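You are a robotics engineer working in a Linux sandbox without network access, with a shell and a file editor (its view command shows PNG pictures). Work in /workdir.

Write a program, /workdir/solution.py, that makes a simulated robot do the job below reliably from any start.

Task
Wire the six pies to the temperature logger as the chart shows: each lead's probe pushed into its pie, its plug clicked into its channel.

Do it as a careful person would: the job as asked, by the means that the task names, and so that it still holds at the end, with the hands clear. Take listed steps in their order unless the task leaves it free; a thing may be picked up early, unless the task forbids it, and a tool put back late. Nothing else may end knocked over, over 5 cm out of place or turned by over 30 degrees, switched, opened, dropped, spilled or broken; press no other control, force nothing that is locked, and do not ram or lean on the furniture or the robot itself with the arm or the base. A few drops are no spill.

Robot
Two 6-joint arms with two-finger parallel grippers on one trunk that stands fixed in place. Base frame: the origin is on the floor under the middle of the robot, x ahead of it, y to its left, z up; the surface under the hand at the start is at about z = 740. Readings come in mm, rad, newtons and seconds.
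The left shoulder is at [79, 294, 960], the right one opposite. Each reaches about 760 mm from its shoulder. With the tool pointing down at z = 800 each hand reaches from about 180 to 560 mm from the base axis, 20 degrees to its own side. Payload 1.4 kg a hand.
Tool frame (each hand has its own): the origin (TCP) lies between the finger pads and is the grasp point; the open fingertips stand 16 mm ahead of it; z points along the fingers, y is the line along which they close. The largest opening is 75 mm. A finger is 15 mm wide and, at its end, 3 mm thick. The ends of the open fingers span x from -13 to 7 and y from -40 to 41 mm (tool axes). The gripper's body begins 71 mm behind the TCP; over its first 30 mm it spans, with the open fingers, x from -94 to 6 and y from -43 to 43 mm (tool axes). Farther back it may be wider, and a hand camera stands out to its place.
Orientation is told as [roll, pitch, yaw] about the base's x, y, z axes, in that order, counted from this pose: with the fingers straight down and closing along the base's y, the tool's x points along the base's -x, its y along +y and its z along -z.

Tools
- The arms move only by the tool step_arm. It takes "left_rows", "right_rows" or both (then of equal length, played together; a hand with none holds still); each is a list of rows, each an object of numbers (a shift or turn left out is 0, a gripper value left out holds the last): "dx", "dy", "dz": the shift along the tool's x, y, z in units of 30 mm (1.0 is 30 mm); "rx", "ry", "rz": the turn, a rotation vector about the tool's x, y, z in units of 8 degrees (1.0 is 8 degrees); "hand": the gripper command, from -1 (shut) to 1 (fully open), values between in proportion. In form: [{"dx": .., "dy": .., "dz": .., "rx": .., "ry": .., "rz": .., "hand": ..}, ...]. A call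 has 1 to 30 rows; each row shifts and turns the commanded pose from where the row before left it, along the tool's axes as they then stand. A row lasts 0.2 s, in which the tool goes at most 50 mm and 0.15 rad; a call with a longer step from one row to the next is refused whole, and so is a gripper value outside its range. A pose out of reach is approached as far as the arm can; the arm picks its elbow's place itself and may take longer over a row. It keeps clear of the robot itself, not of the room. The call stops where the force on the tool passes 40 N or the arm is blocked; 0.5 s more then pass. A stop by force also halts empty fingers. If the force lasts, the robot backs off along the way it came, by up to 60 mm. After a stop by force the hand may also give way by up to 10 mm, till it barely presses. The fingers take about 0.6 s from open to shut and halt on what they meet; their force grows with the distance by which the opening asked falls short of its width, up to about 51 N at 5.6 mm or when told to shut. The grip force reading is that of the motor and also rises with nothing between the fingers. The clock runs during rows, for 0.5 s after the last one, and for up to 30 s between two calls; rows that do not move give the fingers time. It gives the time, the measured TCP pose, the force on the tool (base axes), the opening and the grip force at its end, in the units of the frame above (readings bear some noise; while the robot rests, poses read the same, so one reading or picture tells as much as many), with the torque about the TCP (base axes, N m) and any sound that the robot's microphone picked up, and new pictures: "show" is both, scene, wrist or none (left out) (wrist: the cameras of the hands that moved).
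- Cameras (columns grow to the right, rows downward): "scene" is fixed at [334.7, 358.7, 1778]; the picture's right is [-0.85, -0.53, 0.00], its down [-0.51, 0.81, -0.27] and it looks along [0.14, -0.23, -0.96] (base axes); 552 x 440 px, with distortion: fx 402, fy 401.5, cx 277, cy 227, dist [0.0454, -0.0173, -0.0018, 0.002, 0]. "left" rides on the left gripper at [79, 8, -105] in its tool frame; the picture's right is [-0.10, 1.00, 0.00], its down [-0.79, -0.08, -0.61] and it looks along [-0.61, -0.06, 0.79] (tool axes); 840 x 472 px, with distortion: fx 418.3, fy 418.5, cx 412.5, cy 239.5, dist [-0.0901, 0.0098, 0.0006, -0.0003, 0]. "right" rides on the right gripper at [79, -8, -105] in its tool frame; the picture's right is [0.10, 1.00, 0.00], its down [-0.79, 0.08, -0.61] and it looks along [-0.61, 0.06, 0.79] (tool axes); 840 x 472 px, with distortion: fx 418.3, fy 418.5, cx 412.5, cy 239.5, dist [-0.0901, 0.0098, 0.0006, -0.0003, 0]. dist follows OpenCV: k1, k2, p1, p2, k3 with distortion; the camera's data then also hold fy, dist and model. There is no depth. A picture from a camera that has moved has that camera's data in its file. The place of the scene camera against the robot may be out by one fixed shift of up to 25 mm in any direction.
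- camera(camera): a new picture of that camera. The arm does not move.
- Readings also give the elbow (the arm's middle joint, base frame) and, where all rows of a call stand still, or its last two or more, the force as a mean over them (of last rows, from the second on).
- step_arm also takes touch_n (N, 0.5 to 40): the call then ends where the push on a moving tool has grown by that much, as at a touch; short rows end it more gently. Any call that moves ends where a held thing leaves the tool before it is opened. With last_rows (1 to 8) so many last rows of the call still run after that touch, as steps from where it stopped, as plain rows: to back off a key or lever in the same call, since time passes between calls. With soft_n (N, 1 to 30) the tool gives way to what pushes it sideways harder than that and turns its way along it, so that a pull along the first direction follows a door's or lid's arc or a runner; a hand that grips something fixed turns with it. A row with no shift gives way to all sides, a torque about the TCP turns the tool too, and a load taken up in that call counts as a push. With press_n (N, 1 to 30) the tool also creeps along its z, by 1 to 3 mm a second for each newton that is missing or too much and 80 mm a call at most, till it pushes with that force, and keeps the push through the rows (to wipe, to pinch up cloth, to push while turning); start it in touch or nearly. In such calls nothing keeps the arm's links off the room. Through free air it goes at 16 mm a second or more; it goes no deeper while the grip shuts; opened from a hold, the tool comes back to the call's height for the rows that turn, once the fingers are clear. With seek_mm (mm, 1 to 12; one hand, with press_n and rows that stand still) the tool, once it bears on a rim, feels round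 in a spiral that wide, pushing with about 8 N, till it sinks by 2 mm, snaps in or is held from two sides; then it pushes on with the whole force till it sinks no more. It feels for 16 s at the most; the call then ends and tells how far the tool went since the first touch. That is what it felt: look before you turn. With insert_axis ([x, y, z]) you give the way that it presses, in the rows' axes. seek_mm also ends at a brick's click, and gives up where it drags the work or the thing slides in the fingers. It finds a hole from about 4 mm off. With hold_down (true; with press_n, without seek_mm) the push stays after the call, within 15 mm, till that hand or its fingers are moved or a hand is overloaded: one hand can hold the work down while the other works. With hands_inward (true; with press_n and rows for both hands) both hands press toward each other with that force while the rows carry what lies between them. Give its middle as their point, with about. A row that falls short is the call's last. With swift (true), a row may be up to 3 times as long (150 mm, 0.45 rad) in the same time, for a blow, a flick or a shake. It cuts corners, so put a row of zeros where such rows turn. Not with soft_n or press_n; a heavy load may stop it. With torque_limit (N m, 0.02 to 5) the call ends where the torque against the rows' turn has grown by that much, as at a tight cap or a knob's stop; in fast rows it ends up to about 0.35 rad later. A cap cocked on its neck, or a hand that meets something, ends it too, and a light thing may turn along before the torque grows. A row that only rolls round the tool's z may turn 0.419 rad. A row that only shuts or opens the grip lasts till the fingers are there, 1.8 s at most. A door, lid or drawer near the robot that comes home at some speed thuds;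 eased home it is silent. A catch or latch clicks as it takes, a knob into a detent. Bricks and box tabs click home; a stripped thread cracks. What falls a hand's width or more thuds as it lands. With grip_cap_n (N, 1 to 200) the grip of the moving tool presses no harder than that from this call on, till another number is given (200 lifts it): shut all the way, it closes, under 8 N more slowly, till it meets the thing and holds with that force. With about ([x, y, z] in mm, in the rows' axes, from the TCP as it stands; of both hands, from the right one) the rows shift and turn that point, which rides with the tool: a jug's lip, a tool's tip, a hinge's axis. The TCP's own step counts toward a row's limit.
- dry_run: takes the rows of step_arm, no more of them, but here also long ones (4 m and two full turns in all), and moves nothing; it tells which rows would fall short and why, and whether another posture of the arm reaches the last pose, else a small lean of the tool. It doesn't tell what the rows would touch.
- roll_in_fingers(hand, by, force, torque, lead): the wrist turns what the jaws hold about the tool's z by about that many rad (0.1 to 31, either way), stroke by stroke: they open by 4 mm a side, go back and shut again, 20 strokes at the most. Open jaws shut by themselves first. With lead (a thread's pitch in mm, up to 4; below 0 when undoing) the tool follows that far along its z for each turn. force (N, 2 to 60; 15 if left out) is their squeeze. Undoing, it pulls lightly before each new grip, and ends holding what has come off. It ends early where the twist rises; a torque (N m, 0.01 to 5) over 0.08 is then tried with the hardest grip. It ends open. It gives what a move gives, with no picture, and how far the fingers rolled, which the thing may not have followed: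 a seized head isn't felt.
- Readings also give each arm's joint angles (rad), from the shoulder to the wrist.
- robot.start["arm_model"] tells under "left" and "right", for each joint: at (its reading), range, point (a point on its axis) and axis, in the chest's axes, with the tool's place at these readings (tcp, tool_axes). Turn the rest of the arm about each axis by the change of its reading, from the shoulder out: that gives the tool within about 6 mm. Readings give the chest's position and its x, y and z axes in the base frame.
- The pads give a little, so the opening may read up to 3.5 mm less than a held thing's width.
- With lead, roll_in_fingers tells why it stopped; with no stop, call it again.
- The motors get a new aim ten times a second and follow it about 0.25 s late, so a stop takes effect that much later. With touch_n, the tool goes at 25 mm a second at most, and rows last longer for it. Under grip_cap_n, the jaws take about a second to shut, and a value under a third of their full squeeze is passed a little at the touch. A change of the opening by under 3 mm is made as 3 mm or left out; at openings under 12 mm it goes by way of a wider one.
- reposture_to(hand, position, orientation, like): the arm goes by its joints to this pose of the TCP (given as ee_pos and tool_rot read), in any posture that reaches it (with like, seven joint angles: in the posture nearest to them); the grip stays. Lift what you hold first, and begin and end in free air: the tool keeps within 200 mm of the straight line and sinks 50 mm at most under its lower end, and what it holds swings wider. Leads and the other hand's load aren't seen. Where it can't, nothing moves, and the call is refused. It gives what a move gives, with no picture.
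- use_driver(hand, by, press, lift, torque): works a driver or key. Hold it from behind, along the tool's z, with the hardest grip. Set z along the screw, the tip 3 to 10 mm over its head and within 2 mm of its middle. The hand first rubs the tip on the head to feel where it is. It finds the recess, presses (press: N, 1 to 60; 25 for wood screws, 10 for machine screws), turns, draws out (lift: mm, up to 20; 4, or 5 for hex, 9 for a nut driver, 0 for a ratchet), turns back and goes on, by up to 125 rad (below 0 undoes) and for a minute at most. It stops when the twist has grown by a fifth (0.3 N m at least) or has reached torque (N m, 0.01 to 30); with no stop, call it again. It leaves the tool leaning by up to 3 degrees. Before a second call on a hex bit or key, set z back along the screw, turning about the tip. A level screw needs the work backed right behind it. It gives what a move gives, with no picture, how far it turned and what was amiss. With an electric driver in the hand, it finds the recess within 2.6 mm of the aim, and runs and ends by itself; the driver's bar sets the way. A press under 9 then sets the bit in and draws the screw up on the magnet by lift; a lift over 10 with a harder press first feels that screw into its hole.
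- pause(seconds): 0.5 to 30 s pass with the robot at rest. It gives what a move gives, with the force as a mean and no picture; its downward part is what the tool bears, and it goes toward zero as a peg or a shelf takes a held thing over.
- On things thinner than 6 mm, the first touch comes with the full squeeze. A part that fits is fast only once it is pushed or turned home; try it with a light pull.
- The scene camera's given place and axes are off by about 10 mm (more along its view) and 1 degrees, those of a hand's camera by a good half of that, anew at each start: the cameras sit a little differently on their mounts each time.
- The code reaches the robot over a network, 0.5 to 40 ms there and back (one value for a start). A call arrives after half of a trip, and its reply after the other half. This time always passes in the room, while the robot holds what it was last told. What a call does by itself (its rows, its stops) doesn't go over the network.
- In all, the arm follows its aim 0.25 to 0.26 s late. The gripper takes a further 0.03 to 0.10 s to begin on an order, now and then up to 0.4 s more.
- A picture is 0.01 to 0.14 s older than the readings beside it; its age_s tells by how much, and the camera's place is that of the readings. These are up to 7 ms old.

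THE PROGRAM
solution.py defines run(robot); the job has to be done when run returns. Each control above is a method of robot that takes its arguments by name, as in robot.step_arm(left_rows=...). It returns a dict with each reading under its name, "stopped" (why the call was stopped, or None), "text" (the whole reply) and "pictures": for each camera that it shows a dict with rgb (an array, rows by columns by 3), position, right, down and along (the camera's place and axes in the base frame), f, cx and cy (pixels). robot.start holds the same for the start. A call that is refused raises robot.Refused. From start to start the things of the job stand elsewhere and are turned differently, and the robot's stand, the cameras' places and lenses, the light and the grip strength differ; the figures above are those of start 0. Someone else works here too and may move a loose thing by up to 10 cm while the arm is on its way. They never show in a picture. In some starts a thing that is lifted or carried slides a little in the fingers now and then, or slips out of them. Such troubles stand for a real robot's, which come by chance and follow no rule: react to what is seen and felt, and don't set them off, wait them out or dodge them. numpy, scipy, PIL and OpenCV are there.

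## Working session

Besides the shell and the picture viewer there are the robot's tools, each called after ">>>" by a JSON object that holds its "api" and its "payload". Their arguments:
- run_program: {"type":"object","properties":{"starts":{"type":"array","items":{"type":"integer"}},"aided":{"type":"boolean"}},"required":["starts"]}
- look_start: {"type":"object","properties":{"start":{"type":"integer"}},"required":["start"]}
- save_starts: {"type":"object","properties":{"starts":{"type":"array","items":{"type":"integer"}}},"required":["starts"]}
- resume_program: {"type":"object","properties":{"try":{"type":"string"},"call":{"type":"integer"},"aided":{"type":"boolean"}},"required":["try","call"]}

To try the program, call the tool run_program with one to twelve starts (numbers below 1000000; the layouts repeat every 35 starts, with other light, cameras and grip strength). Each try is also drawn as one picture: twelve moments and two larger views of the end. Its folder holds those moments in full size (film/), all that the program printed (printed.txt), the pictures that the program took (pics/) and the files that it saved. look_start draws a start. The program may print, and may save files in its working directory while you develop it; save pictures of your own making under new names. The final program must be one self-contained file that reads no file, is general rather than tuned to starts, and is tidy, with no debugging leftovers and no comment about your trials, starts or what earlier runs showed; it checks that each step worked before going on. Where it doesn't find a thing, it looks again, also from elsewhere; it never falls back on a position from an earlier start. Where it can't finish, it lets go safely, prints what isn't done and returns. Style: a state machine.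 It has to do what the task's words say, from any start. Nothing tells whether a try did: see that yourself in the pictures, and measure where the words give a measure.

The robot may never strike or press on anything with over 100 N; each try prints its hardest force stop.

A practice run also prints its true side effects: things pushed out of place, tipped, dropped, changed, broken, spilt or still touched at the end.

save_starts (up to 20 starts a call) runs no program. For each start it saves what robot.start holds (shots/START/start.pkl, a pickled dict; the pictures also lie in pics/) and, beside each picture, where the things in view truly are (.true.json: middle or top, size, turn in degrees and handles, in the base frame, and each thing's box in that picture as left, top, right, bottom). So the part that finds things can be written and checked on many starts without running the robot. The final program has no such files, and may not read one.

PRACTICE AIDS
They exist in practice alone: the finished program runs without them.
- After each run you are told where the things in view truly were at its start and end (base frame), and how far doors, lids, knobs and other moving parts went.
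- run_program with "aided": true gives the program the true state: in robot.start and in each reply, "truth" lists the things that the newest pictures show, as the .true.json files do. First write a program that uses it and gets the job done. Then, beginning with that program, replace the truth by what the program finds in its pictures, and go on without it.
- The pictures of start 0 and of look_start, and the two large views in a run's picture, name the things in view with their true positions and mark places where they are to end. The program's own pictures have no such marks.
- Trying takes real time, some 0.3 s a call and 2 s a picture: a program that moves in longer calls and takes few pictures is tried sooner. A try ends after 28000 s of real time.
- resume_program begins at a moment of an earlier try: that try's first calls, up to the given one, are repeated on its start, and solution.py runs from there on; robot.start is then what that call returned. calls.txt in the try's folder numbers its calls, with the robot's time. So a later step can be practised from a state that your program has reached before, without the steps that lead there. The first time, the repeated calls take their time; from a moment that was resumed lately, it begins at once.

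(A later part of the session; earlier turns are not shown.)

```bash
cd /workdir; ls dev runs; wc -l dev/p*.py; cat dev/p1_geom.py
```

```text
dev:
__pycache__
build.py
core.py
harness.py
kin.py
lib.py
mont.py
p1_geom.py
p2_arm.py
p3_ends.py
p4_survey.py
t1.py
t10.py
t11.py
t12.py
t13.py
t14.py
t15.py
t16.py
t2.py
t3.py
t4.py
t5.py
t6.py
t7.py
t8.py
t9.py
vis0.py

runs:
003_start0
004_start0
004_start1
004_start2
004_start3
005_start0
005_start1
006_start1
007_start1
008_start1
009_start1
010_start1
011_start1
  296 dev/p1_geom.py
  260 dev/p2_arm.py
  213 dev/p3_ends.py
  135 dev/p4_survey.py
  904 total
import itertools

import cv2
import numpy as np
from scipy.optimize import least_squares, minimize
from scipy.spatial.transform import Rotation

# Lengths are in mm, in the base frame unless said otherwise.
TABLE_Z = 740.0
PIE_Z = 791.6                    # height of the pies' holes
SOCKET_Z = PIE_Z + 3.4           # height of the logger's top
PIE_PITCH, SOCKET_PITCH = 82.0, 36.0
PIE_GRID = PIE_PITCH * np.array([[x, y, 0] for x in (.5, -.5) for y in (1, 0, -1)])   # A..F
SOCKET_ROW = SOCKET_PITCH * np.array([[0, 2.5 - i, 0] for i in range(6)])             # 1..6
FINGERTIP = np.array([6.0, 1.5, 15.5])   # corner seen by the hand's camera, y beyond half the opening
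FULL_OPENING = 75.0
UP = np.array([0.0, 0.0, 1.0])
FINGERS_DOWN = np.diag([-1.0, 1.0, -1.0])


# ---------------------------------------------------------------- geometry

def unit(v):
    v = np.asarray(v, float)
    return v / np.maximum(np.linalg.norm(v, axis=-1, keepdims=True), 1e-9)


def norm(v):
    return np.linalg.norm(v, axis=-1)


def rot(w):
    """Rotation matrices of rotation vectors."""
    w = np.asarray(w, float)
    return Rotation.from_rotvec(w.reshape(-1, 3)).as_matrix().reshape(w.shape + (3,))


def rotvec(R):
    return Rotation.from_matrix(R.reshape(-1, 3, 3)).as_rotvec().reshape(R.shape[:-1])


def turn(R, v):
    return (R @ np.asarray(v, float)[..., None])[..., 0]


def inverse(R):
    return np.swapaxes(R, -1, -2)


def orthonormal(columns):
    u, _, v = np.linalg.svd(np.array(columns, float).T)
    return u @ v


def about_z(degrees):
    return rot(np.multiply.outer(np.radians(degrees), UP))


def about_y(degrees):
    return rot(np.multiply.outer(np.radians(degrees), [0, 1, 0]))


def leaning(yaw, tilt):
    """Tool axes with the fingers leaning from straight down toward the compass direction yaw."""
    return about_z(yaw) @ about_y(-np.asarray(tilt)) @ FINGERS_DOWN


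def heading(v):
    return np.degrees(np.arctan2(v[..., 1], v[..., 0]))


def angle_between(a, b):
    return np.degrees(np.arccos(np.clip(np.sum(unit(a) * unit(b), -1), -1, 1)))


def placed(points, pose, z):
    """Points of a thing that stands at pose = (x, y, yaw) at height z."""
    return points @ about_z(pose[2]).T + [pose[0], pose[1], z]


def plane_grid(x0, x1, y0, y1, z, step):
    x, y = np.meshgrid(np.arange(x0, x1, step), np.arange(y0, y1, step), indexing="ij")
    return np.stack([x, y, np.full(x.shape, float(z))], -1)


# ---------------------------------------------------------------- arm model

class Kinematics:
    """The nominal arm; every method works on stacks of postures."""

    def __init__(self, model, chest):
        self.used = [i for i, axis in enumerate(model["axis"]) if np.any(axis)]
        self.at = np.array(model["at"])[self.used]
        self.low, self.high = np.array(model["range"])[self.used].T
        self.points = np.array(model["point"])[self.used] + chest
        self.axes = unit(np.array(model["axis"])[self.used])
        self.tcp = np.array(model["tcp"]) + chest
        self.tool = orthonormal(model["tool_axes"])

    def forward(self, q):
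        """TCP, tool axes, and a point on and the direction of each joint's axis."""
        q = np.asarray(q, float)
        turns = rot((q - self.at)[..., None] * self.axes)
        R = np.broadcast_to(np.eye(3), q.shape[:-1] + (3, 3))
        t = np.zeros(q.shape[:-1] + (3,))
        points, axes = [], []
        for k in range(6):
            points.append(R @ self.points[k] + t)
            axes.append(R @ self.axes[k])
            R = R @ turns[..., k, :, :]
            t = points[-1] - R @ self.points[k]
        return R @ self.tcp + t, R @ self.tool, np.stack(points, -2), np.stack(axes, -2)

    def solve(self, p, R, start=None):
        """Joint angles for poses, and their distance (rad) from the limits: below 0 if out of reach."""
        shape = np.broadcast_shapes(np.shape(p)[:-1], np.shape(R)[:-2])
        q = np.broadcast_to(self.at if start is None else start, shape + (6,)).copy()
        weight = np.array([1, 1, 1, 200, 200, 200.0])
        for _ in range(30):
            now_p, now_R, points, axes = self.forward(q)
            error = np.concatenate([p - now_p, rotvec(R @ inverse(now_R))], -1) * weight
            if norm(error).max() < .03:
                break
            Jt = np.concatenate([np.cross(axes, now_p[..., None, :] - points), axes], -1) * weight
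            step = np.linalg.solve(Jt @ inverse(Jt) + 30 * np.eye(6), Jt @ error[..., None])[..., 0]
            step /= np.maximum(1, np.abs(step).max(-1, keepdims=True) / .4)
            q = np.clip(q + step, self.low, self.high)
        room = np.minimum(q - self.low, self.high - q)
        room[..., 2] = np.minimum(room[..., 2], .5 * (q[..., 2] - .3))     # a stretched elbow is a limit too
        return q, np.where(norm(error) < 1, room.min(-1), -.01 * norm(error))


class Posture:
    """What the error model needs to know of joint angles q, last moved in the given directions."""

    MIDDLE = np.array([.5, .5, 1.3, 1.1, 1.57, 0])

    def __init__(self, kin, q, direction):
        p, R, self.points, self.axes = kin.forward(q)
        P, A = self.points, self.axes
        masses = [(1.0, (P[..., 1, :] + P[..., 2, :]) / 2), (.9, (P[..., 2, :] + P[..., 3, :]) / 2),
                  (.4, P[..., 4, :]), (.4, P[..., 5, :]), (.7, p + R @ [-40, 0, -90])]
        torque = np.zeros(np.shape(q))
        for link, (mass, centre) in enumerate(masses):
            moment = np.cross(centre[..., None, :] - P, -9.81e-3 * mass * UP)
            torque += np.sum(moment * A, -1) * (np.arange(6) <= link + 1)
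        d = q - self.MIDDLE
        self.terms = np.stack([np.ones_like(d), d, np.sin(2 * d), np.cos(2 * d), torque,
                               np.tanh(torque / .1), direction + 0 * d], -2)
        along = np.stack([np.broadcast_to([1.0, 0, 0], p.shape), A[..., 0, :], unit(P[..., 2, :] - P[..., 1, :]),
                          A[..., 4, :], A[..., 3, :], A[..., 4, :]], -2)
        self.across = np.stack([along, np.cross(A, along)], -3)


class Errors:
    """How the true arm and its camera differ from their readings; a vector with a prior.

    It holds the camera's mount, a shift of the arm's base, each joint's angle error as a sum
    of the terms of Posture, and the skew of each joint's axis. Angles are in degrees."""

    MEAN = np.concatenate([np.zeros(9), np.zeros(24), [0, 0, .3, .3, 0, 0], [0, .05, 0, .1, .05, .05],
                           [-.11, -.04, 0, -.03, -.08, -.02], np.zeros(12)])
    SPREAD = np.concatenate([[7, 7, 9, .9, .9, .9, 1.5, 1.5, 1.5], [2] * 6, [.9] * 6, [.3] * 12,
                             [.01, .2, .3, .6, .5, .3], [.01, .1, .1, .2, .25, .4], [.04] * 6, [.4] * 12])

    def __init__(self, values):
        self.values = values

    def correct(self, posture, p, R):
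        """True pose of something on the hand that is read at (p, R)."""
        x = self.values
        angle = np.sum(posture.terms * x[9:51].reshape(7, 6), -2)
        skew = np.sum(posture.across * x[51:].reshape(2, 6, 1), -3)
        turns = rot(np.radians(posture.axes * angle[..., None] + skew))
        for k in range(5, -1, -1):
            pivot = posture.points[..., k, :]
            p, R = pivot + turn(turns[..., k, :, :], p - pivot), turns[..., k, :, :] @ R
        return p + x[6:9], R

    def mounted(self, p, R):
        """Pose of the camera that is said to be at (p, R), as it really sits on its mount."""
        return p + R @ self.values[:3], R @ rot(np.radians(self.values[3:6]))


# ---------------------------------------------------------------- pictures

class View:
    """A picture with its camera's lens and pose (pos, and R with the columns right, down, along)."""

    def __init__(self, picture):
        self.rgb = picture["rgb"]
        self.focal = np.array([picture["f"], picture.get("fy", picture["f"])])
        self.centre = np.array([picture["cx"], picture["cy"]])
        self.dist = np.array(picture.get("dist", np.zeros(5)), float)
        self.pos = np.array(picture["position"], float)
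        self.R = orthonormal([picture["right"], picture["down"], picture["along"]])

    def pixels(self, local):
        z = np.maximum(local[..., 2], 1e-3)
        x, y = local[..., 0] / z, local[..., 1] / z
        r2 = np.minimum(x * x + y * y, 2.5)
        k1, k2, p1, p2, k3 = self.dist
        gain = 1 + r2 * (k1 + r2 * (k2 + r2 * k3))
        return np.stack([x * gain + 2 * p1 * x * y + p2 * (r2 + 2 * x * x),
                         y * gain + p1 * (r2 + 2 * y * y) + 2 * p2 * x * y], -1) * self.focal + self.centre

    def project(self, points):
        return self.pixels((np.asarray(points, float) - self.pos) @ self.R)

    def inside(self, uv, border=1):
        size = np.array(self.rgb.shape[1::-1])
        return np.all((uv >= border) & (uv <= size - 1 - border), -1)

    def rays(self, uv):
        K = np.array([[self.focal[0], 0, self.centre[0]], [0, self.focal[1], self.centre[1]], [0, 0, 1]])
        xy = cv2.undistortPoints(np.array(uv, float).reshape(-1, 1, 2), K, self.dist).reshape(-1, 2)
        return unit(np.c_[xy, np.ones(len(xy))] @ self.R.T).reshape(np.shape(uv)[:-1] + (3,))

    def on_plane(self, uv, z):
        rays = self.rays(uv)
        return self.pos + rays * ((z - self.pos[2]) / rays[..., 2])[..., None]

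    def sample(self, points, image=None):
        """The picture's values at a 2-D array of points, and which of them are in view."""
        uv = self.project(points).astype(np.float32)
        image = self.rgb if image is None else image
        return cv2.remap(image, uv[..., 0], uv[..., 1], cv2.INTER_LINEAR), self.inside(uv)


def ring_kernel(inner, outer):
    n = int(outer) + 1
    radius = np.hypot(*np.mgrid[-n:n + 1, -n:n + 1])
    return ((radius >= inner) & (radius <= outer)).astype(np.uint8)


def find_holes(view, kind, middle, half):
    """Pixels of the round holes of pies (grey on crust) or sockets (dark on white) in a patch."""
    step = .7
    z = PIE_Z if kind == "pie" else SOCKET_Z
    grid = plane_grid(middle[0] - half[0], middle[0] + half[0], middle[1] - half[1], middle[1] + half[1], z, step)
    image, seen = view.sample(grid)
    red, green, blue = cv2.split(cv2.GaussianBlur(image.astype(np.float32) + 3, (0, 0), .6 / step))
    warmth = (red - blue) / (red + blue)
    if kind == "pie":
        level, fits, kernel = red - blue, seen & (warmth > .2), ring_kernel(4.8 / step, 8 / step)
    else:
        level, fits, kernel = green, seen & (warmth < .22) & (green > 45), ring_kernel(4.2 / step, 5.2 / step)
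    around = cv2.erode(level * fits, kernel)
    score = (around - level) / np.maximum(cv2.dilate(level, kernel), 5) * (around > 8)
    n = int(4.5 / step)
    offsets = np.stack(np.mgrid[-n:n + 1, -n:n + 1], -1)
    holes = []
    for i, j in np.argwhere((score == cv2.dilate(score, np.ones((11, 11)))) & (score > .2)):
        if n <= i < score.shape[0] - n and n <= j < score.shape[1] - n:
            depth = (around[i, j] - level[i - n:i + n + 1, j - n:j + n + 1]) / (around[i, j] - level[i, j])
            weight = np.clip(depth - .25, 0, .5) * (norm(offsets) <= n)
            if 2 * step * np.sqrt(np.sum(weight > .25) / np.pi) > 2.9:
                holes.append(grid[i, j] + np.r_[step * np.tensordot(weight, offsets) / weight.sum(), 0])
    return view.project(np.reshape(holes, (-1, 3)))


def match_pattern(model, found, reach, warp, tolerance):
    """Pairs {model index: found index} under the best shift (up to reach) and turn or scale (up to warp)."""
    model, found = model[:, 0] + 1j * model[:, 1], found[:, 0] + 1j * found[:, 1]
    best, pairs = 0, {}
    for i, j in itertools.combinations(range(len(model)), 2):
        factor = (found[:, None] - found[None]) / (model[i] - model[j])
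        for a, b in np.argwhere(np.abs(factor - 1) < warp):
            moved = (model - model[i]) * factor[a, b] + found[a]
            shift = abs(moved.mean() - model.mean())
            gaps = np.abs(moved[:, None] - found[None])
            near = gaps.min(1) < tolerance
            score = near.sum() - gaps.min(1)[near].sum() / tolerance / 3 - .4 * shift / reach
            if shift < reach and score > best:
                best, pairs = score, {k: gaps[k].argmin() for k in np.flatnonzero(near)}
    return pairs


def find_fingertip(rgb, guess):
    """Pixel of the tip of a dark finger that points up the picture near guess, or None."""
    x0, y0 = int(guess[0]) - 50, int(guess[1]) - 55
    patch = cv2.GaussianBlur(rgb[y0:y0 + 135, x0:x0 + 100, 0].astype(np.float32), (0, 0), .7)
    patch = cv2.resize(patch, None, fx=4, fy=4, interpolation=cv2.INTER_CUBIC)
    dark, light = np.percentile(patch[-120:], 12), np.median(patch[:240])
    mask = cv2.morphologyEx((patch < .55 * dark + .45 * light).astype(np.uint8), cv2.MORPH_OPEN, np.ones((7, 7)))
    count, labels, stats, _ = cv2.connectedComponentsWithStats(mask)
    rooted = [i for i in range(1, count) if stats[i, 1] + stats[i, 3] == mask.shape[0]]
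    if not rooted or light < 1.8 * dark:
        return None
    mask = labels == max(rooted, key=lambda i: stats[i, 4])
    width = mask.sum(1) / 4
    top = np.argmax(width >= 3)
    if top < 8 or top + 100 >= len(width) or not (8 < width[top + 40] < 21 and 14 < width[top + 100] < 40):
        return None
    column = np.nonzero(mask[top + 8:top + 20])[1].mean()
    return np.array([x0, y0]) + (np.array([column, top]) + .5) / 4 - .5
```

```bash
cd /workdir; cat dev/p2_arm.py
```

```text
# ---------------------------------------------------------------- the arms

STIFFNESS = np.array([80.0, 80, 80, 12, 10, 10])                 # of the joints, N m/rad
STICKING = np.radians([.22, .33, .18, .25, .2, .25])              # how far each joint trails its aim


class Trouble(Exception):
    """A step did not work."""


class Arm:
    """One arm. Poses (p, R) are true ones; read and commanded poses are in the motors' terms."""

    def __init__(self, rig, name):
        start = rig.robot.start
        self.rig, self.name = rig, name
        self.side = 1 if name == "left" else -1
        self.kin = Kinematics(start["arm_model"][name], np.array(start["chest position"]))
        self.base = self.kin.points[0]
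        self.errors = Errors(Errors.MEAN.copy())
        self.direction = np.zeros(6)
        self.turning_point = None
        self.read(start)
        self.commanded = self.read_pose
        camera = View(start["pictures"][name])
        p, R = self.read_pose
        self.mount = (camera.pos - p) @ R, R.T @ camera.R
        self.wood = wood_colour(camera.rgb)
        self.fingertips = []          # (point in the tool frame, pixel)
        self.sightings = []           # views in which holes were measured

    def read(self, reply):
        name = self.name
        self.q = np.array(reply[name + "_joint angles"])[self.kin.used]
        R = Rotation.from_euler("xyz", reply[name + "_tool_rot"]).as_matrix() @ FINGERS_DOWN
        self.read_pose = np.array(reply[name + "_ee_pos"], float), R
        self.force = np.array(reply[name + "_force"], float)
        self.torque = np.array(reply[name + "_ft_torque"], float)
        self.width = reply[name + "_width"]
        if self.turning_point is None:
            self.turning_point = self.q
        travel = self.q - self.turning_point
        self.direction = np.clip(self.direction + np.where(np.abs(travel) > .004, travel / .006, 0), -1, 1)
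        self.turning_point = np.where(np.abs(travel) > .004, self.q, self.turning_point)

    @property
    def pose(self):
        return self.errors.correct(Posture(self.kin, self.q, self.direction), *self.read_pose)

    @property
    def camera_mount(self):
        """The camera's true place and axes in the tool frame."""
        return self.errors.mounted(*self.mount)

    def reading_for(self, p, R):
        """Pose to command, joint angles and room to the limits for true poses."""
        aim_p, aim_R, q = np.asarray(p, float), R, self.q
        for _ in range(3):
            q, _ = self.kin.solve(aim_p, aim_R, q)
            direction = np.clip(self.direction + (q - self.q) / .006, -1, 1)
            true_p, true_R = self.errors.correct(Posture(self.kin, q, direction), aim_p, aim_R)
            aim_p, aim_R = aim_p + p - true_p, R @ inverse(true_R) @ aim_R
        return (aim_p, aim_R) + self.kin.solve(aim_p, aim_R, q)

    def path(self, waypoints, step=36.0):
        """Poses to command, a row apart, through true waypoints: straight, or by the joints where they must."""
        poses, (p0, R0), q0 = [], self.commanded, self.q
        for p, R in waypoints:
            p1, R1, q1, room = self.reading_for(p, R)
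            if room < 0:
                raise Trouble("a pose is out of the %s arm's reach" % self.name)
            swing = rotvec(R0.T @ R1)
            n = max(1, int(np.ceil(max(norm(p1 - p0) / step, norm(swing) / min(.13, step / 150)))))
            share = np.arange(1, n + 1)[:, None] / n
            ps, Rs = p0 + share * (p1 - p0), R0 @ rot(share * swing)
            if n > 2 and self.kin.solve(ps, Rs, q0 + share * (q1 - q0))[1].min() < .005:
                share = np.arange(1, 2 * n + 1)[:, None] / (2 * n)
                ps, Rs = self.kin.forward(q0 + share * (q1 - q0))[:2]
                ps[-1], Rs[-1] = p1, R1
            poses += zip(ps, Rs)
            p0, R0, q0 = p1, R1, q1
        return poses

    def rows(self, poses, opening=None):
        """Rows of step_arm that lead through poses to command."""
        rows = []
        for p, R in poses:
            p0, R0 = self.commanded
            values = np.r_[(p - p0) @ R0 / 30, np.degrees(rotvec(R0.T @ R)) / 8]
            rows.append(dict(zip(("dx", "dy", "dz", "rx", "ry", "rz"), map(float, values))))
            if opening is not None:
                rows[-1]["hand"] = 2 * opening / FULL_OPENING - 1
            self.commanded = p, R
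        return rows

    def move(self, *waypoints, step=36.0, opening=None, **options):
        return self.rig.drive({self: self.path(waypoints, step)}, opening, **options)

    def settle(self, p, R, tolerance=.5, rounds=3):
        """Bring the tool close to a true pose nearby, against the joints' friction."""
        for _ in range(rounds):
            now_p, now_R = self.pose
            if norm(now_p - p) < tolerance:
                return
            goal_p, goal_R = self.read_pose[0] + p - now_p, R @ now_R.T @ self.read_pose[1]
            q = self.kin.solve(*self.read_pose, self.q)[0]
            aim = self.kin.solve(*self.commanded, q)[0]
            error = self.kin.solve(goal_p, goal_R, q)[0] - q
            wanted = error + STICKING * np.sign(error)
            aim = np.where(np.abs(error) > .0005, q + wanted, aim)
            self.rig.drive({self: [self.kin.forward(aim)[:2]] * 2}, contact=True)

    def pressing(self, p, R, force, point):
        """The pose to command so that the tool stays at the read pose (p, R) and pushes with a force at a point."""
        q = self.kin.solve(p, R, self.q)[0]
        _, _, points, axes = self.kin.forward(q)
        torque = np.cross(axes, (point - points) / 1000) @ force
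        return self.kin.forward(q + torque / STIFFNESS)[:2]

    def stay(self, rows=1, opening=None, **options):
        return self.rig.drive({self: [self.commanded] * rows}, opening, **options)

    def view(self, picture):
        view = View(picture)
        view.arm, view.q, view.direction = self, self.q, self.direction
        view.width, view.read_pose = self.width, (view.pos, view.R)
        view.wood = self.wood
        self.locate(view)
        return view

    def locate(self, view):
        posture = Posture(self.kin, view.q, view.direction)
        view.pos, view.R = self.errors.correct(posture, *self.errors.mounted(*view.read_pose))

    def look(self):
        reply = self.rig.robot.camera(camera=self.name)
        return self.view(reply["pictures"][self.name])

    def measure_fingertips(self, view):
        p, R = self.camera_mount
        for sign in (-1, 1):
            point = (FINGERTIP + [0, view.width / 2, 0]) * [1, sign, 1]
            pixel = find_fingertip(view.rgb, view.pixels((point - p) @ R))
            if pixel is not None:
                self.fingertips.append((point, pixel))


class Rig:
    """Both arms, and the tin and the logger by which they are calibrated."""

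    def __init__(self, robot):
        self.robot = robot
        self.arms = self.left, self.right = Arm(self, "left"), Arm(self, "right")
        self.lens = View(robot.start["pictures"]["left"])
        self.tin = self.logger = None        # x, y, yaw

    def other(self, arm):
        return self.right if arm is self.left else self.left

    def drive(self, paths, opening=None, contact=False, **options):
        """Play paths of one or both arms; the reply of the last call, or of the one that was stopped."""
        count = max(map(len, paths.values()))
        paths = {arm: path + path[-1:] * (count - len(path)) for arm, path in paths.items()}
        for first in range(0, count, 30):
            rows = {arm.name + "_rows": arm.rows(path[first:first + 30], opening) for arm, path in paths.items()}
            reply = self.robot.step_arm(**rows, **options)
            for arm in self.arms:
                arm.read(reply)
            for arm in paths:
                (p, R), (aim_p, aim_R) = arm.read_pose, arm.commanded
                astray = norm(p - aim_p) > 6 or norm(rotvec(R.T @ aim_R)) > .035
                if reply["stopped"] or astray and not contact:
                    arm.commanded = arm.read_pose
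            if reply["stopped"]:
                break
        return reply

    @property
    def holes(self):
        """Pies A to F, then sockets 1 to 6."""
        return self.holes_at(self.tin, self.logger)

    @staticmethod
    def holes_at(tin, logger):
        return np.vstack([placed(PIE_GRID, tin, PIE_Z), placed(SOCKET_ROW, logger, SOCKET_Z)])

    def calibrate(self):
        """Fit both arms' errors and the places of tin and logger to everything that was measured."""
        size = len(Errors.MEAN)
        data = []
        for arm in self.arms:
            views = arm.sightings
            seen = [(i, k, uv) for i, view in enumerate(views) for k, uv in view.holes.items()]
            stack = lambda get: np.array([get(view) for view in views])
            posture = Posture(arm.kin, stack(lambda v: v.q), stack(lambda v: v.direction)) if views else None
            data.append((posture, stack(lambda v: v.read_pose[0]), stack(lambda v: v.read_pose[1]),
                         [np.array(c) for c in zip(*seen)], [np.array(c) for c in zip(*arm.fingertips)]))
        places = np.r_[self.tin, self.logger]

        def misfit(x, which):
            posture, p, R, seen, tips = data[which]
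            scaled = x[6 + which * size:][:size]
            errors, parts = Errors(Errors.MEAN + scaled * Errors.SPREAD), [np.zeros((0, 2))]
            if seen:
                p, R = errors.correct(posture, *errors.mounted(p, R))
                index, hole, uv = seen
                points = self.holes_at(x[:3], x[3:6])[hole]
                parts.append((self.lens.pixels(turn(inverse(R[index]), points - p[index])) - uv) / .7)
            if tips:
                p, R = errors.mounted(*self.arms[which].mount)
                parts.append((self.lens.pixels((tips[0] - p) @ R) - tips[1]) / .5)
            r = np.vstack(parts).ravel()
            return np.r_[r / (1 + r * r / 16) ** .25, scaled]

        x = np.concatenate([places] + [(arm.errors.values - Errors.MEAN) / Errors.SPREAD for arm in self.arms])
        for _ in range(6):
            normal, gradient = np.diag(np.r_[np.full(6, 1e-3), np.zeros(2 * size)]), np.zeros(len(x))
            for which in (0, 1):
                free = np.r_[:6, 6 + which * size:6 + (which + 1) * size]
                r = misfit(x, which)
                J = np.array([misfit(x + 1e-3 * (np.arange(len(x)) == k), which) - r for k in free]) / 1e-3
                normal[np.ix_(free, free)] += J @ J.T
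                gradient[free] += J @ r
            step = np.linalg.solve(normal, gradient)
            x = x - step
            if np.abs(step).max() < .05:
                break
        self.tin, self.logger = x[:3], x[3:6]
        for which, arm in enumerate(self.arms):
            arm.errors = Errors(Errors.MEAN + x[6 + which * size:][:size] * Errors.SPREAD)
            for view in arm.sightings:
                arm.locate(view)

    def fit_view(self, view, points, pixels, spread=(30, 6)):
        """Correct a view's pose by known points; the largest misfit in pixels."""
        p, R = view.pos, view.R

        def misfit(x):
            view.pos, view.R = p + x[:3], rot(np.radians(x[3:])) @ R
            return np.r_[(view.project(points) - pixels).ravel() / .3, x / np.repeat(spread, 3)]

        misfit(least_squares(misfit, np.zeros(6)).x)
        return norm(view.project(points) - pixels).max()

    def identify_holes(self, view, reach=12.0, warp=.06):
        """Set view.holes = {index in self.holes: pixel} for the holes that the view shows."""
        holes = self.holes
        pixels = [find_holes(view, "pie", self.tin, (85 + reach, 115 + reach)),
                  find_holes(view, "socket", self.logger, (45 + reach, 110 + reach))]
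        view.holes = {}
        for first, found, z in ((0, pixels[0], PIE_Z), (6, pixels[1], SOCKET_Z)):
            if len(found) >= 2:
                pairs = match_pattern(holes[first:first + 6], view.on_plane(found, z), reach, warp, 3 + 30 * warp)
                if len(pairs) >= 3:
                    view.holes.update({first + k: found[j] for k, j in pairs.items()})
                    self.fit_view(view, holes[list(view.holes)], np.array(list(view.holes.values())))
                    reach = min(reach, 14)
        return view.holes
```

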